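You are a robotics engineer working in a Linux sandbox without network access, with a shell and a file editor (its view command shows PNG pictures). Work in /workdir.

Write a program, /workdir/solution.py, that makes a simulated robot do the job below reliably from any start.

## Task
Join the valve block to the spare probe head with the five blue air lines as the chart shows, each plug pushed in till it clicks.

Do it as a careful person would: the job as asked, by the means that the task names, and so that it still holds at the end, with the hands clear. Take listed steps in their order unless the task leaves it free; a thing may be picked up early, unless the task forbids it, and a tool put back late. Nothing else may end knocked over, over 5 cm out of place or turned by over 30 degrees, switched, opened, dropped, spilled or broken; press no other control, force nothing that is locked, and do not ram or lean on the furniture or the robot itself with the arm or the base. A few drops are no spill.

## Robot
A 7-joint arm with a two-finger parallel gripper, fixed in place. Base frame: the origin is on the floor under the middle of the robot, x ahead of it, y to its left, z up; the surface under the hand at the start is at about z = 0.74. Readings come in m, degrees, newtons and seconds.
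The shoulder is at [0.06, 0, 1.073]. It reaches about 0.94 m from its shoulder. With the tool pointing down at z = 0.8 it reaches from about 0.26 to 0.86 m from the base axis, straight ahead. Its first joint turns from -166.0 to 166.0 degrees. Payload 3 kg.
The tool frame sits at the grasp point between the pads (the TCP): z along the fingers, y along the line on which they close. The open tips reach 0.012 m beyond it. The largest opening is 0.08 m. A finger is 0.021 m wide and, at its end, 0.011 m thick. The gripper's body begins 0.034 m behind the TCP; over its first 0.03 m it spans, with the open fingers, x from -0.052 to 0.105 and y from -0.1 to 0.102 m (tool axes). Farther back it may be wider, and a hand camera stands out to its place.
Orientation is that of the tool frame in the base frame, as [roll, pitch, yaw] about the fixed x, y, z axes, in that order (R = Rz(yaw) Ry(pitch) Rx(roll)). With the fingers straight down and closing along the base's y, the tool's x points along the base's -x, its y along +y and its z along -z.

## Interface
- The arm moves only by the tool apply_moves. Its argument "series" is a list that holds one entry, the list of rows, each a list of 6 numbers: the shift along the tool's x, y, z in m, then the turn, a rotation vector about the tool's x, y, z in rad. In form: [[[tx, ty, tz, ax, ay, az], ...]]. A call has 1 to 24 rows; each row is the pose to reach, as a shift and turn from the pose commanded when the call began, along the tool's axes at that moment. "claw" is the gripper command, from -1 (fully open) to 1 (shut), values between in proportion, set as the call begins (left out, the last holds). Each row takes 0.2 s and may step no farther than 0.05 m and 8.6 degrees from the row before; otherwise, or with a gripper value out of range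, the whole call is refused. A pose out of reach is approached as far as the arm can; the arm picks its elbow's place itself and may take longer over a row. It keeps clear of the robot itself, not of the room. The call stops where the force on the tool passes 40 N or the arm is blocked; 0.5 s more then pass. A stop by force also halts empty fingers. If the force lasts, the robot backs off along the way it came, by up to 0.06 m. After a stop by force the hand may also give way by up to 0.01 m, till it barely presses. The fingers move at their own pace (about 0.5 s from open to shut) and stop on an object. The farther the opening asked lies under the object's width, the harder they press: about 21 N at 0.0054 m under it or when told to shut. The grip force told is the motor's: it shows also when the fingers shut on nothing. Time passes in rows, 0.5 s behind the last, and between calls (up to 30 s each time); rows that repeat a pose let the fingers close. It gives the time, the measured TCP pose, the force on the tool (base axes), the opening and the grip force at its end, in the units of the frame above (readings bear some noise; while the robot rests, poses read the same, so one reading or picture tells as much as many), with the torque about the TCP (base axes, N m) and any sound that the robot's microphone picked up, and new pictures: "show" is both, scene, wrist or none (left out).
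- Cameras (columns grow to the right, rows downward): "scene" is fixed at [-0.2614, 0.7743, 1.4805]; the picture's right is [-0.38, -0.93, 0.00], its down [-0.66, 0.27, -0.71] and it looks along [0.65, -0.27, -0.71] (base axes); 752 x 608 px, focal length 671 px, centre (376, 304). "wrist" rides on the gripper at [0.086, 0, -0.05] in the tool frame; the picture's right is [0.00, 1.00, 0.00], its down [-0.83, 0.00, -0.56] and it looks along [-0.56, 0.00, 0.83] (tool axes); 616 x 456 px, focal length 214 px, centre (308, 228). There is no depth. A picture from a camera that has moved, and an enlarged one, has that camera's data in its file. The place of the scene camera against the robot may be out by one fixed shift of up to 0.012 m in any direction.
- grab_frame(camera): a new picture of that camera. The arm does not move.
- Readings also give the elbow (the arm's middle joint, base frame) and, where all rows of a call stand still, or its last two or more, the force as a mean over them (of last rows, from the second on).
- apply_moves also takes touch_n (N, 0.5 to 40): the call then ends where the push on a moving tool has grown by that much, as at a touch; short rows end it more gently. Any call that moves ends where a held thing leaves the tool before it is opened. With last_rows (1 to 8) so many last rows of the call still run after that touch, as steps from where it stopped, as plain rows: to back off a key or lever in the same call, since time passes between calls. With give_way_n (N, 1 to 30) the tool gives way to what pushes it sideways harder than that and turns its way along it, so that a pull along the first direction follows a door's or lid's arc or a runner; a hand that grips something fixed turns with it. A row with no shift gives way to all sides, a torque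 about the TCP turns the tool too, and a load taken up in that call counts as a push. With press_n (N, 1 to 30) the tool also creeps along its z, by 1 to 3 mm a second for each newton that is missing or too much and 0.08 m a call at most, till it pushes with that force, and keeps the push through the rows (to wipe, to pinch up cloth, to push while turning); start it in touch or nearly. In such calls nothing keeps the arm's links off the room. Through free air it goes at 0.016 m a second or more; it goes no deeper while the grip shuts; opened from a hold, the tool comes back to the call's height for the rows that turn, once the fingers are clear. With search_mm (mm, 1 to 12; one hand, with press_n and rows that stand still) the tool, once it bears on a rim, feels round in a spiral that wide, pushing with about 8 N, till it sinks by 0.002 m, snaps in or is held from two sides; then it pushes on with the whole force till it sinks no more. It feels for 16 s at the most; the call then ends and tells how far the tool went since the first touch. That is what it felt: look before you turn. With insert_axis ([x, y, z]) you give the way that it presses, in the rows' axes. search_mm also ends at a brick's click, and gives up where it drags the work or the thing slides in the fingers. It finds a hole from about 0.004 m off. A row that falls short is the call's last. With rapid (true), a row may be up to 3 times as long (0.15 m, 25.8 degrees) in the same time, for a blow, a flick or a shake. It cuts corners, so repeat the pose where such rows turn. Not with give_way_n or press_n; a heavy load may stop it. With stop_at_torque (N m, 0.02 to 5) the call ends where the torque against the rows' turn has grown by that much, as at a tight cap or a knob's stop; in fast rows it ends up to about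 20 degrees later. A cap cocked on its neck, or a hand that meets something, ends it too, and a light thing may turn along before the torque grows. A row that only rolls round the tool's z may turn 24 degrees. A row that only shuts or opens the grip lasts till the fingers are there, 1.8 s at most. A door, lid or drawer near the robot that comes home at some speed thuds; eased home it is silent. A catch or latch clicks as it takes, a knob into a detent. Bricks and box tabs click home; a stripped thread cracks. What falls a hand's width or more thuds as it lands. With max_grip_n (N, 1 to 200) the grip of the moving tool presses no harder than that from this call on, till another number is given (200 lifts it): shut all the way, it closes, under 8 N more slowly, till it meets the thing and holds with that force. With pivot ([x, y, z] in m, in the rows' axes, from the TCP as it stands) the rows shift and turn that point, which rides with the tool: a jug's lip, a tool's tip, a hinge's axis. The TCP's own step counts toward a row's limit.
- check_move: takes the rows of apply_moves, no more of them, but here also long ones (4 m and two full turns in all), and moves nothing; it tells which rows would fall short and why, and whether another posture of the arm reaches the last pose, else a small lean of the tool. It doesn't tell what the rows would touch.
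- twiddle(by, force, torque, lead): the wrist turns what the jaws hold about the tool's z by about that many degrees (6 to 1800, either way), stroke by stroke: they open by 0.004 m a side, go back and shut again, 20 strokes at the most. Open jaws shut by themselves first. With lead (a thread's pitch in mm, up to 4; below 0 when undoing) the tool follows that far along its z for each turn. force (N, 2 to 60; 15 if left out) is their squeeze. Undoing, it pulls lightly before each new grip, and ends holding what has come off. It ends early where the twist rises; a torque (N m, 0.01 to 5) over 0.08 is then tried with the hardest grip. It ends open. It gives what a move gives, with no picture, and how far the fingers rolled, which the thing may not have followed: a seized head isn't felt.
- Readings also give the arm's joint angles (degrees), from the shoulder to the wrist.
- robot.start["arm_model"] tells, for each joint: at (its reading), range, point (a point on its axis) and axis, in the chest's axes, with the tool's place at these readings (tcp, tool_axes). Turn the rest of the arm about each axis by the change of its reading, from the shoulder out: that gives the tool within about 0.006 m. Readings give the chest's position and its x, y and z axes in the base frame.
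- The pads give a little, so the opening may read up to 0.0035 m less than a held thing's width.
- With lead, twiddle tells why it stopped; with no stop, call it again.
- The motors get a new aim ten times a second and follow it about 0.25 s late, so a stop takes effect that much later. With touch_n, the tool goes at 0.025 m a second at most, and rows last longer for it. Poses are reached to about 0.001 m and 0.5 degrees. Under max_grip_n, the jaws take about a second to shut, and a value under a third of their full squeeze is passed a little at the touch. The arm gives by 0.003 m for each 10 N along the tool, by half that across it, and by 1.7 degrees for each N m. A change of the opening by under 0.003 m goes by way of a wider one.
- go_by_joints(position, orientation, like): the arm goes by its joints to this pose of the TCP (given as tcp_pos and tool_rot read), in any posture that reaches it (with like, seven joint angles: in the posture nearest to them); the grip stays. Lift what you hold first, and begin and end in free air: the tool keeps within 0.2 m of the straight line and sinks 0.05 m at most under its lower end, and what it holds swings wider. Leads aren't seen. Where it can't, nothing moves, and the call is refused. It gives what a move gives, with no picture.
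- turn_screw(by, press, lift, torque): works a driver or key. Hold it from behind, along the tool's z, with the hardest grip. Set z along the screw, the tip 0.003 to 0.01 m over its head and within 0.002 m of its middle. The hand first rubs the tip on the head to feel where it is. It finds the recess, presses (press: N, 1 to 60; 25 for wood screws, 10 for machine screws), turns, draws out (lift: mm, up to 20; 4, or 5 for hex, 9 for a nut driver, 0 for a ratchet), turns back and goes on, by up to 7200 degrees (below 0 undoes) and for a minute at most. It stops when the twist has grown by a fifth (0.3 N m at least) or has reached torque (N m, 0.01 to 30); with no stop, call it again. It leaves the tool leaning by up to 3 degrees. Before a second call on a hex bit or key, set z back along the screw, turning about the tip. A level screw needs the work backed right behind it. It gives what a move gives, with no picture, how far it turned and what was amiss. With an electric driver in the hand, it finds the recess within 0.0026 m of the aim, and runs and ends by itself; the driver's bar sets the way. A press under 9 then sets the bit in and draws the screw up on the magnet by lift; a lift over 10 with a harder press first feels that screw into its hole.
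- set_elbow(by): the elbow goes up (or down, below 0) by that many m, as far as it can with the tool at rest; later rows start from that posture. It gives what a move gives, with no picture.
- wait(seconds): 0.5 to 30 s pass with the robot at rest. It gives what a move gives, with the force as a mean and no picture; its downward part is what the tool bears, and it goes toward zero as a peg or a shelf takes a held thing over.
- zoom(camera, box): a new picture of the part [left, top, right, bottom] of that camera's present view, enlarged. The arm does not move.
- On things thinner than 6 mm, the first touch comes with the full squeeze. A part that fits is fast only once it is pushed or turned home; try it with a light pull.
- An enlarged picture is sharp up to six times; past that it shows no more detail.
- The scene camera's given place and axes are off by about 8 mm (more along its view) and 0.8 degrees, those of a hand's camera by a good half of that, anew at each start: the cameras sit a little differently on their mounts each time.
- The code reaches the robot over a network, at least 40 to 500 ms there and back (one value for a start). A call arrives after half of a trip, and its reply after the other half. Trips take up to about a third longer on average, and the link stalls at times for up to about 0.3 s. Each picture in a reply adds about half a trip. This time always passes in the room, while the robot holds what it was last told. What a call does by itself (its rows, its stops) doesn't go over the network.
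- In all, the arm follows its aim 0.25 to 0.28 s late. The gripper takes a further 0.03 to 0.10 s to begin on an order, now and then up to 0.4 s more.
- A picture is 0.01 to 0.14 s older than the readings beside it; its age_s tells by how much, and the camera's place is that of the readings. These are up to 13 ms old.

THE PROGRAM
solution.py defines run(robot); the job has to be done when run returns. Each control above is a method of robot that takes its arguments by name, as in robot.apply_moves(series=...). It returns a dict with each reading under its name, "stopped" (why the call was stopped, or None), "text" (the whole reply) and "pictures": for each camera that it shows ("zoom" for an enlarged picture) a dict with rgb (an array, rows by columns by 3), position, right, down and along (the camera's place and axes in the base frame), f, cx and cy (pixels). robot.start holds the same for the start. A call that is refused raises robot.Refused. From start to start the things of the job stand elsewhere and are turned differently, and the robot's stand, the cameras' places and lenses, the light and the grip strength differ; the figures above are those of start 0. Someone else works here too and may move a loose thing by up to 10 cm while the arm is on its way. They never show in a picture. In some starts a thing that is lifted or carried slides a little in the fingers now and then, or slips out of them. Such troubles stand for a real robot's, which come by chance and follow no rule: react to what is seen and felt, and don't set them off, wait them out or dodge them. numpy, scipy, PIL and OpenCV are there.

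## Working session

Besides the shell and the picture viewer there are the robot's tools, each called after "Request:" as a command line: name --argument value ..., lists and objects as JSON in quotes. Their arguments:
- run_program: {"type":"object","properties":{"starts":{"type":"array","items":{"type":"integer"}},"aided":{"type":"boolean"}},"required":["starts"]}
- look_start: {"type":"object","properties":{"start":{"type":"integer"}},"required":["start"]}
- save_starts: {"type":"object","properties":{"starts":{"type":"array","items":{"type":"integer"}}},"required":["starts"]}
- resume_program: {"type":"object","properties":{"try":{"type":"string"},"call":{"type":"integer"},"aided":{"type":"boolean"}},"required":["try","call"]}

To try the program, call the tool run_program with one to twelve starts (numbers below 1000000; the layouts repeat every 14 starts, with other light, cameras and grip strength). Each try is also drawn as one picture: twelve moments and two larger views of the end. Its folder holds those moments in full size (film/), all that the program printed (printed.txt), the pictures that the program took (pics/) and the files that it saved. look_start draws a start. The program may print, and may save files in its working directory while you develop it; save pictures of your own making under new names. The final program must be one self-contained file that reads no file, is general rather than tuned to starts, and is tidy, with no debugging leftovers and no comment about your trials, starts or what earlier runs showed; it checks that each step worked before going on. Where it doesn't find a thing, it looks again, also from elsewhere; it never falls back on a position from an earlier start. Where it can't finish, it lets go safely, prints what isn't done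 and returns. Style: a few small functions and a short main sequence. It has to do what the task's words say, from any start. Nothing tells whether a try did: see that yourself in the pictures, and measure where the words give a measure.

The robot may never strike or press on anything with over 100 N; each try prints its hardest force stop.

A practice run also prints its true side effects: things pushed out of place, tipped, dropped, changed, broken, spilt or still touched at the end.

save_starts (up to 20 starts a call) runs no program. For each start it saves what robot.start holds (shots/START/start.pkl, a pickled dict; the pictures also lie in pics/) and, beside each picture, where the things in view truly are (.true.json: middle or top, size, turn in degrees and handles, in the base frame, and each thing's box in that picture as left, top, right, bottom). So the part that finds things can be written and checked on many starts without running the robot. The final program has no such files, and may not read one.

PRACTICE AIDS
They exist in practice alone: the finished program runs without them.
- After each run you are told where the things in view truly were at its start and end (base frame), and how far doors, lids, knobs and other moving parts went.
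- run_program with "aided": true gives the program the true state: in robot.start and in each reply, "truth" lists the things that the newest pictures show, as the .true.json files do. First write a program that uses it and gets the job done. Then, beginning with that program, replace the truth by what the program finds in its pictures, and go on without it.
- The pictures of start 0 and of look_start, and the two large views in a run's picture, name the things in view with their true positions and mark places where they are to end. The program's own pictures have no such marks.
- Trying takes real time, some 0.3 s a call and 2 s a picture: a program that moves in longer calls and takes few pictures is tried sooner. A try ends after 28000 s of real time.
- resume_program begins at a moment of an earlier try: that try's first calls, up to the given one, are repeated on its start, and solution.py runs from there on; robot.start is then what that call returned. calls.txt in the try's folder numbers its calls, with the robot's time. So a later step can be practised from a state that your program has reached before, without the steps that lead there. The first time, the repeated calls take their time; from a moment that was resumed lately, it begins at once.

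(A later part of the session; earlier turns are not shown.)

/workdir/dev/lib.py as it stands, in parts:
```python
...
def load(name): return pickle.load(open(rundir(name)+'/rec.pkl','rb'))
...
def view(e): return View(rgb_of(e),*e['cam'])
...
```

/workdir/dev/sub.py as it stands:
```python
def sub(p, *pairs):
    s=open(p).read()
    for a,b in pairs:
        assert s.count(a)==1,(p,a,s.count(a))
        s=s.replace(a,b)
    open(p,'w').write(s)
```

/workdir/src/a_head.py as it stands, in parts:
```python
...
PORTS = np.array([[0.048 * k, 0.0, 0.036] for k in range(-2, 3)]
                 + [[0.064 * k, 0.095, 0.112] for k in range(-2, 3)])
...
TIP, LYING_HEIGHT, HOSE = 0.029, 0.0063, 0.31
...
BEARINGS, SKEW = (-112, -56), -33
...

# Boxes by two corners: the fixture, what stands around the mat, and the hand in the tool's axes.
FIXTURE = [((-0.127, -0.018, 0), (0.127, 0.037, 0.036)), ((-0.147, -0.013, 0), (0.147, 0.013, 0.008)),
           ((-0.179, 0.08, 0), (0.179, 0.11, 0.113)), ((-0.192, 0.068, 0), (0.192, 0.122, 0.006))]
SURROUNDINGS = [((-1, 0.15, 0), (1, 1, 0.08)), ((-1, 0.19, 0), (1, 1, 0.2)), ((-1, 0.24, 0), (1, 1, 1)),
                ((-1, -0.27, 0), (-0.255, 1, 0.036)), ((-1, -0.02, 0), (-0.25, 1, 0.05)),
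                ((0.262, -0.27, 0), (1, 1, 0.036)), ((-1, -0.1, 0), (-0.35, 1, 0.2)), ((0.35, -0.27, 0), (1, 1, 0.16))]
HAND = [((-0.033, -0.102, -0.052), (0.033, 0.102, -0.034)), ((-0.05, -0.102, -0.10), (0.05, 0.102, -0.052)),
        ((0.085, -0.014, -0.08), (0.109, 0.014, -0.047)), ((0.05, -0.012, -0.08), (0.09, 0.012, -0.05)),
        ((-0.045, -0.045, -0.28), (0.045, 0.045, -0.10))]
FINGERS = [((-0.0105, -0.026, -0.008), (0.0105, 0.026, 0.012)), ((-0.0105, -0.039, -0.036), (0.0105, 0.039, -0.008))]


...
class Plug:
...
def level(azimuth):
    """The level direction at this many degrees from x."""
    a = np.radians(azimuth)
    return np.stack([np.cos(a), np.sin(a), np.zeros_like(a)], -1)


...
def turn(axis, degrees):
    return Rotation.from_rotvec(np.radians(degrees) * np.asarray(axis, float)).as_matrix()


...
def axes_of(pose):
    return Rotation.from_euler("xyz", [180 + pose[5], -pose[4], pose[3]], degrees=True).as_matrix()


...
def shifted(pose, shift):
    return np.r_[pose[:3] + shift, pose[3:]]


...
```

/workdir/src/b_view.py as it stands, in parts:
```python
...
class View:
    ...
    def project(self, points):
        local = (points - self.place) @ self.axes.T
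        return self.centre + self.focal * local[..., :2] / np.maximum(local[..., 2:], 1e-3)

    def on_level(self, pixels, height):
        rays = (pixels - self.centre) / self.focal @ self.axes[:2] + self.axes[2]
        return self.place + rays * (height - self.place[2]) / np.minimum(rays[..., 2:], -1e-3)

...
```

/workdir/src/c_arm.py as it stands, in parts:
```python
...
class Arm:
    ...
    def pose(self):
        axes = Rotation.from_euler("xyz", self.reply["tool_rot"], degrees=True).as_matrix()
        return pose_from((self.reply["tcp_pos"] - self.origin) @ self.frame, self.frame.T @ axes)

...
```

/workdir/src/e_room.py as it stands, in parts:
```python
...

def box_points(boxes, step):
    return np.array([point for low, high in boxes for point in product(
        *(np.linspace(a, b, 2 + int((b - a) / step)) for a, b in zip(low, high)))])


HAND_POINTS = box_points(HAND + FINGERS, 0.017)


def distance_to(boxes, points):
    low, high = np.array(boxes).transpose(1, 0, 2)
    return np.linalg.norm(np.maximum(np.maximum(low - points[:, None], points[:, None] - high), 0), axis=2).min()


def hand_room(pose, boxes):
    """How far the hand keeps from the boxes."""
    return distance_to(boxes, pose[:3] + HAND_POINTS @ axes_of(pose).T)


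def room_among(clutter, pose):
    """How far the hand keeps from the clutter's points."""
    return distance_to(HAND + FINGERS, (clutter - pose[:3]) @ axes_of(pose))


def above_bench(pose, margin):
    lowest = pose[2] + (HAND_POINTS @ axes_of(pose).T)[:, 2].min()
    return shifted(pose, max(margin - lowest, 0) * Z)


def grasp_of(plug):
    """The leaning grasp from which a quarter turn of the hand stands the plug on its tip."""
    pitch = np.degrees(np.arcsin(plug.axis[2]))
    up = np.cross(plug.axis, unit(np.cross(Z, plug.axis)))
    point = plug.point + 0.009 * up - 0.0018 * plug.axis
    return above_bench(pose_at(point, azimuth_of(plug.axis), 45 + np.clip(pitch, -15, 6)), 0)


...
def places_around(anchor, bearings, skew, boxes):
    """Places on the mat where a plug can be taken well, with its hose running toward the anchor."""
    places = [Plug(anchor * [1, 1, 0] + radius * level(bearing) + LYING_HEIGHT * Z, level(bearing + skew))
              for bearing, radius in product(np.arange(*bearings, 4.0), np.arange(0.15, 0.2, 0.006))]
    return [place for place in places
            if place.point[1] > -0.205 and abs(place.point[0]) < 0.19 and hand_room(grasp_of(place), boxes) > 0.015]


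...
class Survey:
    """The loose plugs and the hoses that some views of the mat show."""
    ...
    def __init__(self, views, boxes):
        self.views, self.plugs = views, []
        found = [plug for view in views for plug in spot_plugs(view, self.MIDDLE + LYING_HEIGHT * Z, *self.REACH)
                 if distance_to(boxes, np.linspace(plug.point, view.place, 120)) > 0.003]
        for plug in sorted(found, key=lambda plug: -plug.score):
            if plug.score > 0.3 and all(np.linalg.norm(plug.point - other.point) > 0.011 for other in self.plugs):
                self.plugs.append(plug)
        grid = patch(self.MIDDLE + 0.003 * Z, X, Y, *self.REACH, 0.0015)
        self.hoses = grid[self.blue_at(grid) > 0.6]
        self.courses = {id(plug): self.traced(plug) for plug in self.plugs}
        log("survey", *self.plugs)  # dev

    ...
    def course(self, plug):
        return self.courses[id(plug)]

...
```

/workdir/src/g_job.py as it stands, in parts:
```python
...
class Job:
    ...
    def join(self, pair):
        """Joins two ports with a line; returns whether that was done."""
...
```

```bash
cd /workdir && cat src/f_setup.py dev/hooks.py build.py
```

```text
# ---------------------------------------------------------------- getting ready

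def first_that_works(step, variants):
    """The step's result with the first of the variants under which it meets no setback."""
    for variant in variants[:-1]:
        try:
            return step(*variant)
        except Setback as why:
            print(f"Looking again: {why}.")
    return step(*variants[-1])


def find_bench(arm):
    """Sets the arm's frame on the fixture, calibrates the hand's camera there and returns the ports."""
    def from_afar(bearing):
        if bearing is None:
            return find_fixture(arm.view_of(arm.robot.start["pictures"]["scene"], np.zeros(6)), BENCH_HEIGHT)
        target = 0.6 * level(bearing) + BENCH_HEIGHT * Z
        arm.swing_to(viewpoint(target, 0.42, bearing + 180, 25))
        return find_fixture(arm.look(target, 0.25), BENCH_HEIGHT)

    def from_near(swing, further):
        arm.swing_to(REST)
        arm.move(viewpoint(middle, 0.26 + further, FRONT + swing, 30))
        arm.shift_frame(*find_fixture(arm.look(PORTS, 0.06 + further), 0.0, reach=0.3))
        views = []
        for azimuth, tilt, distance in ((-45, 25, 0.22), (0, 48, 0.24), (45, 25, 0.22), (0, 20, 0.22)):
            arm.go(viewpoint(middle, distance + further, FRONT + swing + azimuth, tilt), slack=0.04)
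            views.append(arm.look(PORTS, 0.02))
        return calibrate(views)

    middle = PORTS.mean(0)
    arm.rise(BENCH_HEIGHT + 0.25)
    arm.shift_frame(*first_that_works(from_afar, [(None,), (50,), (15,), (85,), (-20,), (-55,)]))
    arm.mount, ports = first_that_works(from_near, [(0, 0), (15, 0.03), (-15, 0.06)])
    origin, axes = ports[:5].mean(0) - PORTS[2], turn(Z, azimuth_of(ports[4] - ports[0]))
    arm.shift_frame(origin, axes)
    return (ports - origin) @ axes


def read_chart(arm):
    """For each valve from the left, the index of the port that the chart gives it."""
    def from_there(swing, tilt, distance):
        arm.move(viewpoint(np.array([0.02, 0.15, 0.14]), distance, FRONT + swing, tilt))
        views = [arm.look(plane[::10, ::10].reshape(-1, 3), 0.01) for plane in planes]
        return 5 + match_digits(*map(digits, views, planes))

    planes = (patch(np.array([0.03, 0.23, 0.197]), X, unit([0, 0.63, 1]), 0.22, 0.06, 0.001),
              patch(np.array([0.0, 0.08, 0.098]), X, Z, 0.16, 0.018, 0.0005))
    return first_that_works(from_there, [(0, 58, 0.32), (-20, 64, 0.30), (20, 52, 0.30), (0, 68, 0.38)])




import pickle as _pickle, sys as _sys, time as _time
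_REC = []
_T0 = _time.time()
np.set_printoptions(suppress=True, linewidth=200)
_LOG = open('log.txt','w',buffering=1) if 'robot_link' in ' '.join(_sys.argv) or __name__=='<run_path>' else _sys.stdout
def _p(*a): print(*a, file=_LOG)
def log(*a):
    _p(*[np.round(x, 4) if isinstance(x, (np.ndarray, float)) else
            f"Plug({np.round(x.point*1000,1)},az{azimuth_of(x.axis):.0f},ax{np.round(x.axis,2)},s{x.score:.2f})" if isinstance(x, Plug) else x for x in a])
def _who(skip=('log_reply','note','run_rows','nudge','open_to','move','go','record','look','_who','<listcomp>','<lambda>','shot')):
    f = _sys._getframe(1)
    while f.f_code.co_name in skip: f = f.f_back
    return f.f_code.co_name
def log_reply(arm, miss):
    r = arm.reply
    extra = [l[:170] for l in r['text'].splitlines() if not l.startswith(('time','tcp_pos','tool_rot','wrist_force','mean force','moment','finger_','joint','elbow','chest','truth','stops so far'))]
    extra = [l.replace('the force on the tool changed by as much as was asked','touch').split('; the commanded')[0] for l in extra]
    _p(f"  [{r['time']:.0f} {_who()}]", np.round(arm.pose[:3]*1000, 1), np.round(arm.pose[3:]).astype(int), 'miss', np.round(np.linalg.norm(miss[:3])*1000, 1), np.round(np.abs(miss[3:]).max(), 1),
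          'F', np.round(arm.force, 1), 'gap', round(r['finger_gap']*1000, 1), 'q', np.round(r['joint angles']).astype(int).tolist(), 'el', round(r['elbow'][2], 2), *extra)
def _truth(arm, reply):
    t = reply.get('truth') or []
    if isinstance(t, dict): t = t.get('things', [])
    return [((np.array(x['centre']) - arm.origin) @ arm.frame, x.get('yaw', 0) - azimuth_of(arm.frame[:, 0]), x.get('tilt')) for x in t if x.get('name') == 'air line plug']
def record(arm, view, reply, label=None):
    _REC.append(dict(label=label or _who(), jpg=cv2.imencode('.jpg', view.rgb, [cv2.IMWRITE_JPEG_QUALITY, 97, cv2.IMWRITE_JPEG_SAMPLING_FACTOR, cv2.IMWRITE_JPEG_SAMPLING_FACTOR_444])[1], cam=(view.place, view.axes, view.focal, view.centre), pose=arm.pose,
                     truth=_truth(arm, reply), time=arm.reply['time'], gap=arm.reply['finger_gap'], frame=(arm.origin, arm.frame, arm.mount)))
    _p(f"  <pic {len(_REC)-1} {_REC[-1]['label']}>")
def shot(arm, label='scene'):
    c = arm.view_of(arm.robot.start['pictures']['scene'], np.zeros(6)) if 'scene' in arm.robot.start.get('pictures', {}) else arm.scene
    px = c.project(np.array(list(product([-0.22, 0.22], [-0.26, 0.12], [0, 0.18]))))
    lo, hi = np.clip(px.min(0), 0, [752, 608]), np.clip(px.max(0), 0, [752, 608])
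    r = arm.robot.zoom(camera='scene', box=[int(v) for v in np.r_[lo, hi]])
    record(arm, arm.view_of(r['pictures']['zoom'], np.zeros(6)), r, label)
_run = run
def run(robot):
    try: _run(robot)
    finally:
        _pickle.dump(_REC, open('rec.pkl', 'wb')); print('real time', round(_time.time() - _T0))
def describe(p):
    pt, ax = p.point, p.axis
    return f"(along {(pt[0]+pt[2])*707:.1f} up {(pt[0]-pt[2])*707:.1f} y {pt[1]*1000:.1f} pitch {np.degrees(np.arctan2(ax[0],ax[2]))-45:.1f} s {p.score:.2f})"
import sys,glob
parts=sorted(glob.glob('src/*.py'))
mode=sys.argv[1] if len(sys.argv)>1 else 'dev'
text=''.join(open(p).read() for p in parts)
if mode=='final':
    text=''.join(l for l in text.splitlines(True) if not l.rstrip().endswith('# dev')).rstrip()+'\n'
else:
    if mode!='dev': text+='\n\n'+open(mode).read()
    text+=open('dev/hooks.py').read()
compile(text,'solution.py','exec')
open('solution.py','w').write(text); print(len(text.splitlines()),'lines')
```

```bash
cd /workdir && cat src/g_job.py
```

```text
# ---------------------------------------------------------------- handling a plug

def crossing(views, points):
    """Where the views' lines of sight to these points pass closest to each other."""
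    across = [np.eye(3) - np.outer(ray, ray) for ray in (unit(p - view.place) for view, p in zip(views, points))]
    return np.linalg.solve(sum(across), sum(a @ p for a, p in zip(across, points)))


def approach(grasp):
    """The poses by which the hand comes down: high up, aside for a first look, and over the grasp for a second."""
    side = level(grasp[3] + 90)
    side *= np.sign(side @ (Survey.MIDDLE - 0.05 * Y - grasp[:3]))
    aside = shifted(grasp, 0.065 * side + (0.19 if grasp[1] > -0.04 else 0.11) * Z)
    aside[4] = min(aside[4], 30)
    return np.r_[aside[:2], 0.23, aside[3:]], aside, np.r_[grasp[:2], aside[2:]], shifted(grasp, 0.05 * Z)


def close_look(arm, plug, grasp):
    """The plug measured from two sides; the hand ends above the grasp."""
    poses, views, seen = approach(grasp), [], []
    for way in (poses[:2], poses[2:]):
        arm.go(*way, claw=claw_for(OPENING))
        views.append(arm.look(plug.point + 0.01 * plug.axis, 0.042))
        seen.append([found for found in spot_plugs(views[-1], plug.point, 0.018, 0.018) if found.axis @ plug.axis > 0.7])
        if not seen[-1]:
            raise Setback("the plug is not where it was seen")
    guess = Plug(crossing(views, [found[0].point for found in seen]), seen[1][0].axis)
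    free = fit_plug(views, guess, np.array([0.005, 0.005, 0.005, 0.15, 0.15]))
    flat = fit_plug(views, seen[1][0], np.array([0.005, 0.005, 0.0003, 0.15, 0.02]))
    log("close", *[f[0] for f in seen], guess, free, flat)  # dev
    best = free if LYING_HEIGHT + 0.0015 < free.point[2] < 0.03 and free.score > flat.score else flat
    if best.score < 0.4:
        raise Setback("the plug is unclear from close by")
    return best


def is_direct(plug, grasp):
    return np.allclose(grasp, grasp_of(plug))


def pick_up(arm, plug, grasp):
    """Grips the plug, with the grasp moved to where the plug proves to be; returns it in the tool's axes."""
    true = close_look(arm, plug, grasp)
    grasp = grasp_of(true) if is_direct(plug, grasp) else above_bench(shifted(grasp, true.point - plug.point), 0.002)
    arm.go(shifted(grasp, 0.021 * Z), step=0.015)
    arm.creep(shifted(grasp, 0.017 * Z))
    arm.move(shifted(arm.aim, (grasp - arm.pose)[:3] - 0.001 * Z), step=0.0015, touch_n=4)
    if arm.pose[2] > grasp[2] + 0.0045:
        raise Setback("the fingers do not get down beside the plug")
    arm.open_to(0)
    if arm.gap < 0.0015:
        raise Setback("the fingers closed on nothing")
    axes = axes_of(arm.pose)
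    return Plug((true.point - arm.pose[:3]) @ axes * [1, 0, 1], unit(true.axis @ axes * [1, 0, 1]))


def in_hand(arm, held):
    """The held plug, slid along its axis to where the hand's camera shows it now."""
    if not 0.008 < arm.gap < 0.0135:
        raise Setback("the plug does not sit between the pads")
    axes = axes_of(arm.pose)
    point, axis = arm.pose[:3] + axes @ held.point, axes @ held.axis
    view = arm.look(point + 0.008 * axis, 0.029)
    slides = np.arange(-0.012, 0.012, 0.00025)
    likeness = plug_likeness(view, point + slides[:, None] * axis, axis[None])[:, 0]
    slide = np.average(slides, weights=np.maximum(likeness - 0.5 * likeness.max(), 1e-9))
    seen = fit_plug([view], Plug(point + slide * axis, axis), np.array([0.004, 0.004, 0.004, 0.15, 0.15]))  # dev
    log("held", describe(held), "slide", slide * 1000, likeness.max(), "seen", describe(Plug((seen.point - arm.pose[:3]) @ axes, seen.axis @ axes, seen.score)))  # dev
    if likeness.max() < 0.03 or not -0.004 < slide < 0.006:
        raise Setback("the plug has slid in the fingers")
    return Plug(held.point + slide * held.axis, held.axis)


def way_in(held, port, azimuth):
    """The poses by which the plug comes down over the port, and those by which the hand leaves."""
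    hover = upright(held, port + 0.012 * Z, azimuth)
    seated = shifted(hover, -0.021 * Z)
    clear = shifted(seated, 0.035 * level(azimuth) + 0.018 * Z)
    away = pose_at(clear[:3] + 0.03 * level(azimuth) + 0.1 * Z, azimuth, -15)
    return [shifted(hover, 0.045 * Z), hover], [seated, clear, away]


def push_home(arm, held, spot, azimuth):
    """Pushes the plug down at this spot; returns whether it clicked."""
    level_with_rim, snaps = upright(held, spot, azimuth), arm.heard("snap")
    for height in (0.006, 0.0035, 0.001):
        arm.creep(shifted(level_with_rim, height * Z))
    for _ in range(8):
        arm.nudge(-0.003 * Z)
        sunk = level_with_rim[2] - arm.pose[2] > 0.0022
        if arm.force[2] > (20 if sunk and arm.heard("snap") == snaps else 8):
            break
    off = (arm.pose - level_with_rim)[:3] * 1000  # dev
    log("push", round(off @ level(azimuth), 1), round(off @ level(azimuth + 90), 1), round(off[2], 1), round(arm.force[2], 1), arm.heard("snap") > snaps)  # dev
    return arm.heard("snap") > snaps


def insert(arm, held, port, azimuth):
    """Stands the held plug in the port, pushes it in till it clicks and lets go."""
    arm.go(*way_in(held, port, azimuth)[0], step=0.02)
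    held = in_hand(arm, held)
    for nearer, aside in TRIALS:
        log("trial", nearer * 1000, aside * 1000)  # dev
        if push_home(arm, held, port + nearer * level(azimuth) + aside * level(azimuth + 90), azimuth):
            break
        arm.go(np.r_[arm.aim[:2], upright(held, port + 0.008 * Z, azimuth)[2], arm.aim[3:]], step=0.004)
        if arm.gap < 0.008:
            raise Setback("the plug has slipped out of the fingers")
    else:
        shot(arm)  # dev
        raise Setback("the plug did not click")
    arm.nudge((arm.force[2] - 2) / 2200 * Z)
    arm.open_to(OPENING)
    _, clear, away = way_in(held, port, azimuth)[1]
    arm.move(clear, step=0.005, touch_n=5)
    arm.move(away, step=0.015)


def pull_out(arm, port, azimuth):
    """Grips the plug that stands in the port and draws it out; returns it in the tool's axes."""
    held = Plug(np.array([-0.005, 0.0, 0.009]), unit(X + Z))
    down, (seated, clear, away) = way_in(held, port, azimuth)
    arm.go(REST, claw=claw_for(OPENING))
    arm.go(away, clear, step=0.02)
    arm.creep(clear)
    arm.go(shifted(arm.aim, (seated - arm.pose)[:3]), step=0.003, touch_n=6)
    arm.open_to(0)
    arm.move(down[0], step=0.003)
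    if arm.gap < 0.008:
        raise Setback("the plug stays in its port")
    return held


# ---------------------------------------------------------------- the job

class Job:
    """What is plugged in and what is held, and the steps that join two ports."""

    def __init__(self, arm, ports):
        self.arm, self.ports, self.filled = arm, ports, {}
        self.held = self.before = self.tail = self.course = self.clutter = self.anchor = None
        self.failed, self.setbacks, self.tail_tries = [], 0, 0

    @property
    def boxes(self):
        return FIXTURE + [(self.ports[k] - [0.008, 0.008, 0], self.ports[k] + [0.008, 0.008, 0.04]) for k in self.filled]

    def survey(self, behind):
        """Looks over the mat, after each setback from another side, and if asked also behind the valve block."""
        def halves(y):
            return [self.arm.look(patch(np.array([x, y, 0]), X, Y, 0.15, 0.075, 0.075).reshape(-1, 3), 0.015) for x in (-0.15, 0.15)]

        aside = (0, 0.05, -0.05)[self.setbacks % 3]
        self.arm.straighten()
        self.arm.move(viewpoint(np.array([aside, -0.045, 0.0]), 0.30, FRONT, 18), claw=-1)
        views = halves(-0.2)
        if behind:
            self.arm.move(viewpoint(np.array([aside, 0.085, 0.0]), 0.35 if self.filled else 0.31, FRONT, 22))
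        return Survey(views + halves(-0.02), self.boxes)

    def choose(self, mat, worths):
        """The plug that is best taken next and a grasp for it; one that lies badly is only moved."""
        boxes, choices = self.boxes + SURROUNDINGS, []
        for plug, worth in worths:
            clutter = mat.clutter(plug, lifted=False)
            clutter = clutter[np.argsort(np.linalg.norm(clutter - plug.point, axis=1))[:900]]
            failed = [grasp for point, grasp in self.failed if np.linalg.norm(point - plug.point) < 0.008]
            for grasp, cost in [(grasp_of(plug), -3), *other_grasps(plug, mat.course(plug))]:
                room, gap = hand_room(grasp, boxes), room_among(clutter, grasp)
                if room > 0.004 and grasp[2] < plug.point[2] + 0.016:
                    merit = 50 * min(room, 0.02) + 1000 * min(gap, 0.0035) + 100 * min(gap, 0.01) - cost
                    repeats = sum(np.sum(axes_of(grasp) * axes_of(old)) > 2.85 for old in failed)
                    choices.append((worth + merit - 1.5 * len(failed) - 2 * repeats, plug, grasp))
                    if cost < 0 and merit > 7 and not failed:
                        break
        for value, plug, grasp in sorted(choices, key=lambda choice: -choice[0])[:100]:
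            if self.arm.reaches(*approach(grasp), grasp):
                log("choose", plug, "direct" if is_direct(plug, grasp) else grasp, value)  # dev
                return plug, grasp
        raise Setback("no plug lies where it can be taken")

    def take(self, mat, worths, anchor=None):
        """Picks up the best of these plugs; returns whether it is held so that it can be pushed in."""
        plug, grasp = self.choose(mat, worths)
        self.course, self.clutter = mat.course(plug), mat.clutter(plug, lifted=True)
        self.anchor = self.course[:40][-1] if anchor is None else anchor
        self.failed.append((plug.point, grasp))
        self.held = pick_up(self.arm, plug, grasp)
        self.arm.go(shifted(self.arm.aim, 0.03 * Z), step=0.01)
        self.failed.pop()
        return is_direct(plug, grasp) and 0.009 < self.arm.gap < 0.0128

    def put_down(self):
        """Lays the held plug on a clear place, pointing away from its anchor; a line that has none is laid along the mat."""
        arm, here, boxes = self.arm, self.arm.pose[:3], self.boxes + SURROUNDINGS
        height = np.clip(here[2], 0.06, 0.17)
        places, lead = [] if self.anchor is None else places_around(self.anchor, (-200, 20), 0, boxes), height * Z
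        if not places:
            places, lead = places_around(-0.15 * Y, (-16, 13), 0, FIXTURE), 0.35 * Z - 0.25 * X
        for self.tail in sorted(places, key=lambda place: -clearness(place, self.clutter, here))[:60]:
            pose, regrasp = lying(self.held, self.tail), grasp_of(self.tail)
            way = [shifted(pose, lead), shifted(pose, 0.012 * Z)]
            if hand_room(pose, boxes) > 0.004 and arm.reaches(*way, *approach(regrasp), regrasp):
                break
        log("put", self.tail, lead)  # dev
        arm.rise(pose[2] + height)
        for waypoint in way:
            arm.move(waypoint, step=0.02)
        arm.move(np.r_[arm.aim[:2], pose[2], arm.aim[3:]], step=0.002, touch_n=4)
        self.let_go()

    def let_go(self):
        self.arm.open_to(OPENING)
        self.held = None
        self.arm.rise(0.2)

    def take_line(self, port):
        """Picks up a free line: first one that lies on the fixture or at the edge, then one that frees the most room."""
        def worth(plug):
            course, clutter = mat.course(plug), mat.clutter(plug, lifted=True)
            urgent = 9 * (max(course[:, 1].max(), plug.point[1]) > -0.005) + 3 * (plug.point[1] < -0.25)
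            return plug.score + urgent + 150 * max(clearness(place, clutter, port - 0.18 * Y) for place in places[::2])

        mat = self.before = self.survey(behind=not self.filled or self.setbacks > 0)
        places = places_around(port, BEARINGS, SKEW, self.boxes)
        return self.take(mat, [(plug, worth(plug)) for plug in mat.plugs if len(mat.course(plug)) > 4])

    def lift_line(self):
        """Raises the held line over its middle, or as near there as the arm reaches, till it hangs free over the mat."""
        middle = np.clip(self.course.mean(0), [-0.1, -0.18, 0], [0.1, 0.06, 0]) + 0.25 * Z
        top = pose_at([0, -0.15, 0.385], self.arm.aim[3], 45)
        ways = [[pose_at(middle + share * (top[:3] - middle), top[3], lean), np.r_[top[:4], lean, 0]]
                for share, lean in product((0, 0.3, 0.6), (45, 25))]
        self.anchor = None
        self.arm.go(*self.arm.first_in_reach(ways), step=0.025)

    def plug_valve(self, valve):
        """Lays the far end of the hanging line ready on the mat and pushes its near end into the valve."""
        arm, port = self.arm, self.ports[valve]
        places = places_around(port, BEARINGS, SKEW, self.boxes)
        for self.tail in sorted(places, key=lambda place: -clearness(place, self.clutter, port - 0.18 * Y))[:60]:
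            out = azimuth_of(self.tail.axis) - SKEW
            hang = pose_at(self.tail.point * [1, 1, 0] + 0.081 * level(out - 48) + 0.385 * Z, out - 70, 45)
            lay = [shifted(hang, -0.075 * Z), pose_at(hang[:3] + 0.12 * level(out + 146) - 0.165 * Z, out - 50, 40),
                   pose_at(port * [1, 1, 0] + 0.05 * level(out - 30) + 0.16 * Z, out - 30, 10)]
            down, leave = way_in(self.held, port, out - 30)
            if (room_among(self.clutter, leave[0]) > 0.002 and hand_room(leave[0], FIXTURE[2:]) > 0.008
                    and arm.reaches(hang, *lay, *down, *leave, *approach(grasp_of(self.tail)), grasp_of(self.tail))):
                break
        else:
            raise Setback("no place for the far end is in reach")
        log("lay", self.tail, clearness(self.tail, self.clutter, self.tail.point))  # dev
        arm.go(hang, step=0.02)
        arm.note(arm.robot.wait(seconds=2), arm.aim)
        arm.go(*lay, step=0.02)
        insert(arm, self.held, port, out - 30)
        self.held, self.filled[valve], self.tail_tries = None, out - 30, 0

    def take_tail(self, port):
        """Picks up the plug at the far end of the line that stands in this port."""
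        def signs(plug):
            expected = np.linalg.norm(plug.point - self.tail.point) < 0.04 and plug.axis @ self.tail.axis > 0.5
            new = all(np.linalg.norm(plug.point - old.point) > 0.012 or plug.axis @ old.axis < 0.8 for old in self.before.plugs)
            log("signs", plug, expected, new, mat.leads_to(plug, port), len(mat.course(plug)))  # dev
            return int(expected) + new + mat.leads_to(plug, port) + 0.1 * plug.score

        self.tail_tries += 1
        mat = self.survey(behind=False)
        best = max((plug for plug in mat.plugs if np.linalg.norm(plug.point - port) < HOSE), key=signs, default=None)
        if best is None or signs(best) < 2:
            raise Setback("the line's far end is not in view")
        self.tail = best
        return self.take(mat, [(best, 0)], port)

    def plug_probe(self, valve, probe):
        """Pushes the held end of the valve's line into the probe."""
        arm, port = self.arm, self.ports[probe]
        between = (port + self.ports[valve]) / 2 * X - 0.1 * Y + 0.2 * Z
        for azimuth in FRONT + np.array([-15, -30, 0, -45, 15]):
            ready = [pose_at(between, azimuth, 25), upright(self.held, port + 0.06 * Z + 0.05 * level(azimuth), azimuth)]
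            if arm.reaches(*ready, *sum(way_in(self.held, port, azimuth), [])):
                break
        arm.go(*ready, step=0.025)
        insert(arm, self.held, port, azimuth)
        self.held, self.filled[probe] = None, azimuth

    def start_over(self, port):
        """Takes the line out of this port and lays it on the mat again."""
        self.held, self.anchor = pull_out(self.arm, self.ports[port], self.filled[port]), None
        del self.filled[port]
        self.recover()

    def advance(self, valve, probe):
        """Does the next step toward joining these two ports."""
        if probe in self.filled or (valve in self.filled and self.tail_tries >= 6):
            self.start_over(probe if probe in self.filled else valve)
        elif valve not in self.filled and self.take_line(self.ports[valve]):
            self.lift_line()
            self.plug_valve(valve)
        elif valve in self.filled and self.take_tail(self.ports[valve]):
            self.plug_probe(valve, probe)
        else:
            self.put_down()

    def recover(self):
        """Gets the hand empty and clear."""
        if self.arm.aim[4] < -30:
            self.arm.move(shifted(self.arm.aim, 0.05 * Z + 0.05 * level(self.arm.aim[3])), step=0.01)
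        if self.held is not None and self.arm.gap > 0.0015:
            self.put_down()
        else:
            self.let_go()

    def check_ports(self):
        """Forgets the plugs that have come out again."""
        self.arm.move(REST, viewpoint(self.ports[7] - 0.03 * Y, 0.26, FRONT, 35))
        view = self.arm.look(self.ports, 0.02)
        self.filled = {k: azimuth for k, azimuth in self.filled.items() if not is_open(view, self.ports[k])}
        log("ports", "".join(PORT_NAMES[k] for k in range(10) if not is_open(view, self.ports[k])))  # dev

    def joined(self, pair):
        return all(port in self.filled for port in pair)

    def join(self, pair):
        """Joins two ports with a line; returns whether that was done."""
        self.setbacks = 0
        for _ in range(16):
            try:
                self.advance(*pair)
            except (Setback, self.arm.robot.Refused) as why:
                print(f"Line {name_of(pair)}: {why}.")
                log("SETBACK", str(why))  # dev
                shot(self.arm)  # dev
                self.setbacks += 1
                self.recover()
            if self.joined(pair):
                return True
        return False


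def name_of(pair):
    return "-".join(PORT_NAMES[port] for port in pair)


def join_all(job, pairs):
    """Joins the pairs in turn, a line that has come loose first; returns those left undone."""
    undone = pairs
    for _ in range(len(pairs) + 3):
        if not undone or not job.join(max(undone, key=lambda pair: sum(port in job.filled for port in pair))):
            break
        job.check_ports()
        undone = [pair for pair in pairs if not job.joined(pair)]
    return undone


def run(robot):
    arm = Arm(robot)
    try:
        ports = find_bench(arm)
        chart = read_chart(arm)
    except (Setback, robot.Refused) as why:
        print(f"Not done, no line is joined: {why}.")
        return
    undone = join_all(Job(arm, ports), list(enumerate(chart))[::-1])
    arm.move(REST)
    shot(arm, "done")  # dev
    print(f"Not done: {', '.join(map(name_of, undone))}." if undone else "All five lines are joined.")
```

```bash
cd /workdir && cat dev/lib.py dev/resume.py dev/sum.sh dev/s.sh dev/sub.py; cat /tmp/t6.py; ls runs | tail -30 | tr '\n' ' '; ls runs/015* | head -20
```

```text
import glob,pickle,sys,time
exec(''.join(open(p).read() for p in sorted(glob.glob('/workdir/src/*.py')))+'\nrun=globals().get("run")\n'+open('/workdir/dev/hooks.py').read())
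def rundir(name):
    return sorted(glob.glob('/workdir/runs/*'))[-1] if name=='last' else sorted(glob.glob(f'/workdir/runs/{name}*'))[0]
def load(name): return pickle.load(open(rundir(name)+'/rec.pkl','rb'))
def rgb_of(e): return cv2.imdecode(e['jpg'],1)
def view(e): return View(rgb_of(e),*e['cam'])
def montage(ims,nc,path='/workdir/v/a.png',W=1500):
    w=W//nc; h=int(w*ims[0].shape[0]/ims[0].shape[1])
    ims=[cv2.resize(np.ascontiguousarray(i[...,::-1]),(w,h),interpolation=cv2.INTER_AREA) for i in ims]
    while len(ims)%nc: ims.append(ims[0]*0)
    cv2.imwrite(path,np.vstack([np.hstack(ims[k:k+nc]) for k in range(0,len(ims),nc)]))
def tag(im,s):
    im=np.ascontiguousarray(im); cv2.putText(im,s,(5,28),0,0.9,(255,0,0),2); return im
def resumed(robot, origin, frame, mount):
    robot.start.setdefault("pictures", {})
    robot.start["pictures"]["wrist"] = robot.grab_frame(camera="wrist")["pictures"]["wrist"]
    robot.start["pictures"]["scene"] = robot.grab_frame(camera="scene")["pictures"]["scene"]
    arm = Arm(robot)
    arm.shift_frame(np.array(origin), np.array(frame))
    arm.mount = np.array(mount)
    return arm
def scene_at(arm, point, half=75):
    c = arm.view_of(arm.robot.start['pictures']['scene'], np.zeros(6))
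    px = c.project(np.array(point))
    r = arm.robot.zoom(camera='scene', box=[int(v) for v in np.r_[px - [half, half * 0.8], px + [half, half * 0.8]]])
    record(arm, arm.view_of(r['pictures']['zoom'], np.zeros(6)), r, 'sc')
#!/bin/bash
# one line per start
for d in runs/$1_start*; do echo -n "== ${d#*start} (L$(( ${d#*start} % 14 ))): "; grep -h "^push\|^SETBACK\|^put\|^lay\|^choose\|heard: [^s]\|limit at\|blocked" $d/log.txt | awk '{ if ($1=="push") printf "%s", ($6=="True"?"+ ":($4<-3?"v":"-")); else if ($1=="choose") printf "%s", ($0~/direct/?"D":"o"); else if ($1=="SETBACK") printf "[%s] ", substr($0,9,34); else if ($1=="put") printf "put "; else if ($1=="lay") printf "l"; else if ($0~/heard/) printf "{%s}", substr($0,index($0,"heard:")+7,12); else printf "{STOP}"}'; grep "^ports" $d/log.txt | tail -1; done
#!/bin/bash
# brief log
grep -v "^  <pic\|^  \[\|^signs\|^survey" runs/$1*/log.txt | sed 's/,ax\[[^]]*\]//g; s/  */ /g; s/Plug//g' | cut -c1-${2:-200}
def sub(p, *pairs):
    s=open(p).read()
    for a,b in pairs:
        assert s.count(a)==1,(p,a,s.count(a))
        s=s.replace(a,b)
    open(p,'w').write(s)
exec(open('/workdir/dev/lib.py').read())
class FakeArm:
    def reaches(self,*a): return True
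def load2(name): return pickle.load(open(f'/workdir/runs/{name}/rec.pkl','rb'))
for name,idx in (('013_start2',range(7,11)),('010_start2',range(7,11)),('013_start3',range(7,11)),('013_start11',range(7,11)),('013_start11',range(13,17)),('013_start11',range(19,23)),('013_start13',range(7,11))):
    R=load2(name); t=time.time()
    job=Job(FakeArm(),PORTS); mat=Survey([view(R[k]) for k in idx],FIXTURE); t1=time.time()
    job.survey=lambda behind: mat
    def take(mat,w,a=None):
        log('worths',*[(np.round(p.point[:2]*1000).astype(int).tolist(),len(mat.course(p)),round(float(v),1)) for p,v in w]); p,g=job.choose(mat,w); print('room',hand_room(g,FIXTURE),hand_room(g,SURROUNDINGS))
    job.take=take
    job.take_line(PORTS[4]); print(name,round(t1-t,1),round(time.time()-t1,1))
010_start3 011_start0 012_start0 013_start1 013_start11 013_start12 013_start13 013_start2 013_start3 013_start4 013_start5 013_start7 014_start5 015_start14 015_start16 015_start19 015_start20 015_start21 015_start22 015_start23 015_start24 015_start25 016_start2 017_start16 018_start16 019_start16 020_start16 021_start16 022_start16 023_start16 runs/015_start14:
calls.txt
film
film.png
log.txt
pics
printed.txt
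rec.pkl
solution.py

runs/015_start16:
calls.txt
film
film.png
log.txt
pics
printed.txt
rec.pkl
solution.py
```

```bash
cd /workdir && cat runs/015*/log.txt | grep -E '^\s+\[[0-9]+ (survey|check_ports)\]' | sed -E 's/.* q \[([^]]*)\].*/\1/' | awk -F', ' '{print int($3/10)*10, int($5/10)*10}' | sort -n | uniq -c | sort -k3 -n | tr '\n' ';'
```

```text
      4 70 -40;      3 70 -30;      1 50 -20;      3 20 -10;      5 30 -10;      2 -20 0;      5 -10 0;      7 0 0;     12 10 0;     32 30 0;     72 20 0;      1 -30 10;      7 0 10;     12 -20 10;     32 -10 10;      2 -20 20;      2 -10 160;      2 -30 160;      2 0 160;
```

```bash
cd /workdir && cp -r src old/src_ctx5 && python - <<'EOF'
exec(open('dev/sub.py').read())
sub('src/a_head.py',
('''# Boxes by two corners: the fixture, what stands around the mat, and the hand in the tool's axes.
''','''# Boxes by two corners: the fixture and what stands around the mat.
'''),
('''HAND = [((-0.033, -0.102, -0.052), (0.033, 0.102, -0.034)), ((-0.05, -0.102, -0.10), (0.05, 0.102, -0.052)),
        ((0.085, -0.014, -0.08), (0.109, 0.014, -0.047)), ((0.05, -0.012, -0.08), (0.09, 0.012, -0.05)),
        ((-0.045, -0.045, -0.28), (0.045, 0.045, -0.10))]
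FINGERS = [((-0.0105, -0.026, -0.008), (0.0105, 0.026, 0.012)), ((-0.0105, -0.039, -0.036), (0.0105, 0.039, -0.008))]
''','''# The hand in the tool's axes, as boxes and how far each is padded: body, camera, wrist and fingers.
HAND = [((-0.02, -0.1, -0.09), (0.02, 0.1, -0.036)), ((0, -0.05, -0.092), (0, 0.05, -0.092)),
        ((0.085, -0.014, -0.08), (0.109, 0.014, -0.047)), ((0.05, -0.012, -0.08), (0.09, 0.012, -0.05)),
        ((0, 0, -0.28), (0, 0, -0.11)),
        ((-0.0105, -0.026, -0.008), (0.0105, 0.026, 0.012)), ((-0.0105, -0.039, -0.036), (0.0105, 0.039, -0.008))]
PADDING = np.array([0, 0.061, 0, 0, 0.055, 0, 0])
'''))
sub('src/e_room.py',
('''def box_points(boxes, step):
    return np.array([point for low, high in boxes for point in product(
        *(np.linspace(a, b, 2 + int((b - a) / step)) for a, b in zip(low, high)))])


HAND_POINTS = box_points(HAND + FINGERS, 0.017)


def distance_to(boxes, points):
    low, high = np.array(boxes).transpose(1, 0, 2)
    return np.linalg.norm(np.maximum(np.maximum(low - points[:, None], points[:, None] - high), 0), axis=2).min()


def hand_room(pose, boxes):
    """How far the hand keeps from the boxes."""
    return distance_to(boxes, pose[:3] + HAND_POINTS @ axes_of(pose).T)


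def room_among(clutter, pose):
    """How far the hand keeps from the clutter's points."""
    return distance_to(HAND + FINGERS, (clutter - pose[:3]) @ axes_of(pose))


def above_bench(pose, margin):
    lowest = pose[2] + (HAND_POINTS @ axes_of(pose).T)[:, 2].min()
    return shifted(pose, max(margin - lowest, 0) * Z)
''','''def hand_spheres(step=0.015):
    """Centres and radii of spheres that fill the hand."""
    spheres = np.unique([(*point, radius) for (low, high), radius in zip(HAND, PADDING) for point in product(
        *(np.linspace(a, b, 2 + int((b - a) / step)) for a, b in zip(low, high)))], axis=0)
    return spheres[:, :3], spheres[:, 3]


HAND_POINTS, HAND_RADII = hand_spheres()


def distances(boxes, points):
    """For each of the points, how far it is from each of the boxes."""
    low, high = np.array(boxes).transpose(1, 0, 2)
    return np.linalg.norm(np.maximum(np.maximum(low - points[:, None], points[:, None] - high), 0), axis=2)


def hand_room(pose, boxes):
    """How far the hand keeps from the boxes."""
    return np.min(distances(boxes, pose[:3] + HAND_POINTS @ axes_of(pose).T).T - HAND_RADII)


def room_among(clutter, pose):
    """How far the hand keeps from the clutter's points."""
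    return np.min(distances(HAND, (clutter - pose[:3]) @ axes_of(pose)) - PADDING)


def above_bench(pose, margin):
    lowest = pose[2] + np.min(HAND_POINTS @ axes_of(pose)[2] - HAND_RADII)
    return shifted(pose, max(margin - lowest, 0) * Z)
'''),
('if distance_to(boxes, np.linspace(plug.point, view.place, 120)) > 0.003]','if distances(boxes, np.linspace(plug.point, view.place, 120)).min() > 0.003]'),
('''    places = [Plug(anchor * [1, 1, 0] + radius * level(bearing) + LYING_HEIGHT * Z, level(bearing + skew))
              for bearing, radius in product(np.arange(*bearings, 4.0), np.arange(0.15, 0.2, 0.006))]
    return [place for place in places
            if place.point[1] > -0.205 and abs(place.point[0]) < 0.19 and hand_room(grasp_of(place), boxes) > 0.015]
''','''    def roomy(place):
        turned = ((Plug(place.point, turn(Z, angle) @ place.axis), room) for angle, room in ((0, 0.015), (-25, 0.006), (25, 0.006)))
        return all(hand_room(grasp_of(plug), boxes + SURROUNDINGS) > room for plug, room in turned)

    places = [Plug(anchor * [1, 1, 0] + radius * level(bearing) + LYING_HEIGHT * Z, level(bearing + skew))
              for bearing, radius in product(np.arange(*bearings, 4.0), np.arange(0.15, 0.2, 0.006))]
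    return [place for place in places if place.point[1] > -0.205 and abs(place.point[0]) < 0.19 and roomy(place)]
'''))
EOF
cat > /tmp/t30.py <<'EOF'
exec(open('/workdir/dev/lib.py').read())
print(len(HAND_POINTS))
for k in range(4,-1,-1):
    filled=[j for j in range(k,5)]+[5+[1,3,0,4,2][j] for j in range(k+1,5)]
    boxes=FIXTURE+[(PORTS[j]-[.008,.008,0],PORTS[j]+[.008,.008,.04]) for j in filled]
    t=time.time(); P=places_around(PORTS[k],BEARINGS,SKEW,boxes); t=time.time()-t
    al=[Plug(PORTS[k]*[1,1,0]+r*level(b)+LYING_HEIGHT*Z,level(b+SKEW)) for b,r in product(np.arange(*BEARINGS,4.),np.arange(.15,.2,.006))]
    old=[p for p in al if p.point[1]>-.205 and abs(p.point[0])<.19 and hand_room(grasp_of(p),boxes)>.015]
    print(k,len(al),len(old),len(P),round(t,2))
    for b in np.arange(*BEARINGS,4.):
        print('   ',b,''.join('#' if any(np.allclose(p.point,PORTS[k]*[1,1,0]+r*level(b)+LYING_HEIGHT*Z) for p in P) else 'o' if any(np.allclose(p.point,PORTS[k]*[1,1,0]+r*level(b)+LYING_HEIGHT*Z) for p in old) else '.' for r in np.arange(.15,.2,.006)),end='')
    print()
    for s in (-33,0,33): print('  put',s,len(places_around(PORTS[k],(-200,20),s,boxes)),end='')
    print()
print(len(places_around(-0.15 * Y, (-16, 13), 0, FIXTURE)))
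EOF
python /tmp/t30.py
```

```text
510
4 126 74 48 0.29
    -112.0 ....#####    -108.0 ....#####    -104.0 ....#####    -100.0 ....#####    -96.0 ...######    -92.0 ...######    -88.0 ...######    -84.0 ...######    -80.0 ...####oo    -76.0 ...oooooo    -72.0 ....ooooo    -68.0 ....ooooo    -64.0 ....ooooo    -60.0 ....ooo..
  put -33 61  put 0 58  put 33 88
3 126 75 69 0.26
    -112.0 ....#####    -108.0 ....#####    -104.0 ....#####    -100.0 ....#####    -96.0 ...######    -92.0 ...######    -88.0 ...######    -84.0 ...######    -80.0 ...######    -76.0 ...######    -72.0 ....#####    -68.0 ....#####    -64.0 ....o###o    -60.0 .....oooo
  put -33 82  put 0 76  put 33 91
2 126 68 68 0.26
    -112.0 ....#####    -108.0 ....#####    -104.0 ....#####    -100.0 ....#####    -96.0 ...######    -92.0 ...######    -88.0 ...######    -84.0 ...######    -80.0 ...######    -76.0 ...######    -72.0 ....#####    -68.0 .....####    -64.0 .......##    -60.0 ........#
  put -33 81  put 0 70  put 33 89
1 126 68 68 0.41
    -112.0 ....#####    -108.0 ....#####    -104.0 ....#####    -100.0 ....#####    -96.0 ...######    -92.0 ...######    -88.0 ...######    -84.0 ...######    -80.0 ...######    -76.0 ...######    -72.0 ....#####    -68.0 .....####    -64.0 .......##    -60.0 ........#
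  put -33 82  put 0 70  put 33 76
0 126 68 68 0.32
    -112.0 ....#####    -108.0 ....#####    -104.0 ....#####    -100.0 ....#####    -96.0 ...######    -92.0 ...######    -88.0 ...######    -84.0 ...######    -80.0 ...######    -76.0 ...######    -72.0 ....#####    -68.0 .....####    -64.0 .......##    -60.0 ........#
  put -33 75  put 0 51  put 33 52
41
```

```bash
cd /workdir && python - <<'EOF'
exec(open('dev/sub.py').read())
sub('src/e_room.py',
('''    def roomy(place):
        turned = ((Plug(place.point, turn(Z, angle) @ place.axis), room) for angle, room in ((0, 0.015), (-25, 0.006), (25, 0.006)))
        return all(hand_room(grasp_of(plug), boxes + SURROUNDINGS) > room for plug, room in turned)

''',''),
('''    return [place for place in places if place.point[1] > -0.205 and abs(place.point[0]) < 0.19 and roomy(place)]
''','''    return [place for place in places if place.point[1] > -0.205 and abs(place.point[0]) < 0.19
            and hand_room(grasp_of(place), boxes + SURROUNDINGS) > 0.015]


def leeway(place, boxes):
    """The hand's room for taking a plug at this place, should the plug swing aside."""
    swung = (Plug(place.point, turn(Z, angle) @ place.axis) for angle in (-25, 25))
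    return min(hand_room(grasp_of(plug), boxes + SURROUNDINGS) for plug in swung)
'''))
EOF
python /tmp/t30.py | grep -v '#'
cat > /tmp/t31.py <<'EOF'
exec(open('/workdir/dev/lib.py').read())
import re
log=lambda *a:None
# tail surveys: distance of every plug's course to the port
for run in sys.argv[1:]:
    R=pickle.load(open(f'/workdir/runs/{run}/rec.pkl','rb'))
    L=open(f'/workdir/runs/{run}/log.txt').read().splitlines()
    pics=[];nl=0
    for i,l in enumerate(L):
        m=re.match(r'  <pic (\d+) halves',l)
        if m: pics.append(int(m[1]))
        if l.startswith('lay'): nl+=1
        if l.startswith('survey') and L[i+1].startswith('signs'):
            idx=pics[-4:]; port=PORTS[max(5-nl,0)]
            mat=Survey([view(R[k]) for k in idx],FIXTURE)
            ch=next((x for x in L[i+1:i+30] if x.startswith(('choose','SETBACK'))),'')
            m=re.search(r'Plug\(\[([^\]]*)\]',ch); cp=np.array(m[1].split(),float)/1000 if m else np.ones(3)
            tops=[v.on_level(v.project(port+r*Z),0.003) for v in mat.views for r in (0.03,0.05)]
            out=[]
            for p in mat.plugs:
                c=mat.course(p); d=cKDTree(tops).query(c)[0]; hi=c[:,1]>0.005
                out.append(f"{'*' if np.linalg.norm(p.point-cp)<.003 else ''}{len(c)}/{d.min()*1000:.0f}/{d[hi].min()*1000 if hi.any() else -1:.0f}/{c[:,1].max()*1000:.0f}")
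            print(run,idx[0],5-nl,' '.join(out))
EOF
python /tmp/t31.py 015_start19 015_start20 015_start21 015_start25 015_start14
```

```text
510
4 126 74 48 0.11
  put -33 62  put 0 65  put 33 89
3 126 75 74 0.12
  put -33 88  put 0 79  put 33 92
2 126 68 68 0.13
  put -33 82  put 0 70  put 33 92
1 126 68 68 0.16
  put -33 82  put 0 75  put 33 80
0 126 68 68 0.15
  put -33 75  put 0 56  put 33 53
46
015_start19 14 4 70/144/-1/-98 70/241/-1/-147 70/178/-1/-131 70/64/-1/-11 70/30/30/59 70/64/-1/-15 70/144/-1/-98 70/179/-1/-129 70/245/-1/-147
015_start19 19 4 70/181/-1/-129 70/239/-1/-147 70/142/-1/-98 70/63/-1/-11 70/36/36/59 70/63/-1/-14 70/241/-1/-147 70/141/-1/-98 62/240/-1/-147 3/246/-1/-207
015_start19 24 4 70/244/-1/-147 70/148/-1/-98 70/178/-1/-131 70/63/-1/-15 70/62/-1/-11 70/25/25/58 70/147/-1/-98 70/180/-1/-131 70/249/-1/-147
015_start19 29 4 70/144/-1/-98 70/242/-1/-147 70/178/-1/-130 70/64/-1/-10 70/33/33/59 70/64/-1/-13 70/246/-1/-147 70/145/-1/-98 70/180/-1/-130
015_start19 34 4 70/143/-1/-98 70/180/-1/-129 70/239/-1/-147 70/64/-1/-11 70/37/37/58 70/64/-1/-15 70/181/-1/-129 70/142/-1/-98 70/241/-1/-147 3/247/-1/-207
015_start19 39 4 70/178/-1/-130 70/148/-1/-98 70/245/-1/-147 70/63/-1/-14 70/62/-1/-10 70/27/27/58 70/148/-1/-98 70/181/-1/-130 70/250/-1/-147
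015_start19 51 3 70/206/-1/-149 70/128/-1/-88 70/177/-1/-131 70/63/-1/-10 *70/122/122/57 70/62/-1/-14 70/208/-1/-149 70/177/-1/-131 70/128/-1/-88
015_start19 66 2 70/131/-1/-88 70/196/-1/-150 70/65/-1/-10 70/64/-1/-15 *57/162/162/61 70/196/-1/-148 70/131/-1/-88
015_start19 81 1 70/190/-1/-149 70/77/-1/-11 70/190/-1/-147 *70/132/132/70 70/76/-1/-14
015_start19 96 0 70/93/-1/-11 70/86/-1/-15 70/98/98/36
015_start19 101 0 70/102/-1/-11 70/99/99/33 70/93/-1/-14
015_start19 106 0 70/84/-1/-15 70/100/100/37 70/87/-1/-10
015_start19 111 0 70/93/-1/-11 70/97/97/37 70/87/-1/-15
015_start19 116 0 70/103/-1/-11 70/98/98/32 70/93/-1/-14
015_start19 121 0 70/85/-1/-15 70/100/100/38 70/88/-1/-10
015_start19 133 -1 70/93/-1/-11 70/102/102/37 70/87/-1/-14
015_start19 138 -1 70/103/-1/-10 70/105/105/34 70/93/-1/-14
015_start19 143 -1 70/102/102/39 70/82/-1/-14 70/87/-1/-10
015_start19 148 -1 70/102/102/38 70/94/-1/-10 70/87/-1/-14
015_start19 153 -1 70/102/-1/-11 70/104/104/33 70/94/-1/-14
015_start19 158 -1 70/104/104/40 70/84/-1/-14 70/89/-1/-10
015_start20 14 4 70/110/-1/-43 70/205/-1/-160 70/152/-1/-103 70/151/-1/-107 70/206/-1/-160 70/148/-1/-91 70/116/-1/-42 21/158/-1/-119 *68/55/55/55
015_start20 29 3 70/148/-1/-103 70/140/-1/-90 70/149/-1/-106 70/107/-1/-43 70/142/-1/-90 70/107/-1/-42 70/64/64/63
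015_start20 44 2 70/92/-1/-43 70/132/-1/-90 *70/56/56/57 70/92/-1/-42 70/133/-1/-90
015_start20 65 1 70/83/-1/-42 *70/46/46/57 70/83/-1/-42
015_start20 86 0 *70/51/51/57
015_start21 14 4 70/193/-1/-145 70/179/-1/-138 70/139/-1/-89 70/103/-1/-43 *64/51/51/70 70/192/-1/-148 70/106/-1/-43 70/141/-1/-90 70/195/-1/-148
015_start21 29 3 70/103/-1/-43 70/134/-1/-90 *70/67/67/65 70/171/-1/-132 70/103/-1/-43 70/190/-1/-151 70/134/-1/-90
015_start21 35 3 70/104/-1/-43 70/135/-1/-89 70/173/-1/-133 *70/63/63/60 70/103/-1/-43 70/192/-1/-151 70/135/-1/-91
015_start21 50 2 70/130/-1/-90 70/90/-1/-43 70/90/-1/-42 *70/58/58/122 70/130/-1/-90
015_start21 71 1 *70/64/64/75 70/83/-1/-43 70/83/-1/-43
015_start21 92 0 *70/62/62/73
015_start25 26 4 70/153/-1/-113 70/229/-1/-114 70/112/-1/-57 70/181/-1/-57 *59/53/53/68 70/230/-1/-108 70/114/-1/-58 54/151/-1/-111 70/162/-1/-119
015_start25 41 3 70/177/-1/-126 70/162/-1/-80 70/105/-1/-57 70/104/-1/-58 *70/72/72/62 70/161/-1/-79 70/179/-1/-135
015_start25 56 2 55/252/-1/-170 27/248/-1/-170 70/99/-1/-58 70/98/-1/-58 *70/81/81/97
015_start25 71 1 70/98/-1/-58 70/100/-1/-58 *70/67/67/90
015_start25 80 1 70/102/-1/-58 70/102/-1/-58 *13/204/-1/-108
015_start25 89 1 70/97/-1/-57 *14/180/-1/-125 70/98/-1/-57
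015_start25 98 1 70/99/-1/-58 70/100/-1/-58 *13/183/-1/-137
015_start25 139 0 *70/47/47/56
015_start14 14 4 70/92/-1/-44 70/273/-1/-218 70/207/-1/-144 70/136/-1/-87 *70/44/44/67 70/275/-1/-218 70/209/-1/-144 70/104/-1/-43 70/143/-1/-87
015_start14 29 3 70/137/-1/-87 70/87/-1/-43 *70/78/78/71 70/266/-1/-218 70/88/-1/-43 70/139/-1/-87 70/266/-1/-219
015_start14 37 3 70/88/-1/-43 70/264/-1/-219 70/139/-1/-87 *70/76/76/80 70/139/-1/-87 70/89/-1/-43 70/266/-1/-218
015_start14 43 3 *70/76/76/80 70/88/-1/-42 70/264/-1/-218 70/138/-1/-86 70/263/-1/-217 70/89/-1/-43 70/139/-1/-87
015_start14 49 3 70/265/-1/-218 70/90/-1/-44 *70/71/71/63 70/140/-1/-87 70/266/-1/-218 70/91/-1/-44 70/141/-1/-86
015_start14 55 3 70/139/-1/-86 *70/69/69/64 70/264/-1/-218 70/88/-1/-42 70/264/-1/-218 70/89/-1/-42 70/140/-1/-86
015_start14 63 3 70/136/-1/-86 70/268/-1/-219 *70/82/82/71 70/86/-1/-42 70/269/-1/-219 70/88/-1/-42 70/137/-1/-87
015_start14 76 2 *70/147/147/65 70/133/-1/-86 70/92/-1/-43 70/115/-1/-72 70/90/-1/-42 70/133/-1/-86 70/115/-1/-71
015_start14 91 1 70/85/-1/-43 70/128/-1/-86 *70/137/137/62 70/84/-1/-43 70/127/-1/-86
015_start14 112 0 70/88/-1/-44 *70/124/124/72 70/88/-1/-44
015_start14 133 -1 *70/57/57/62
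```

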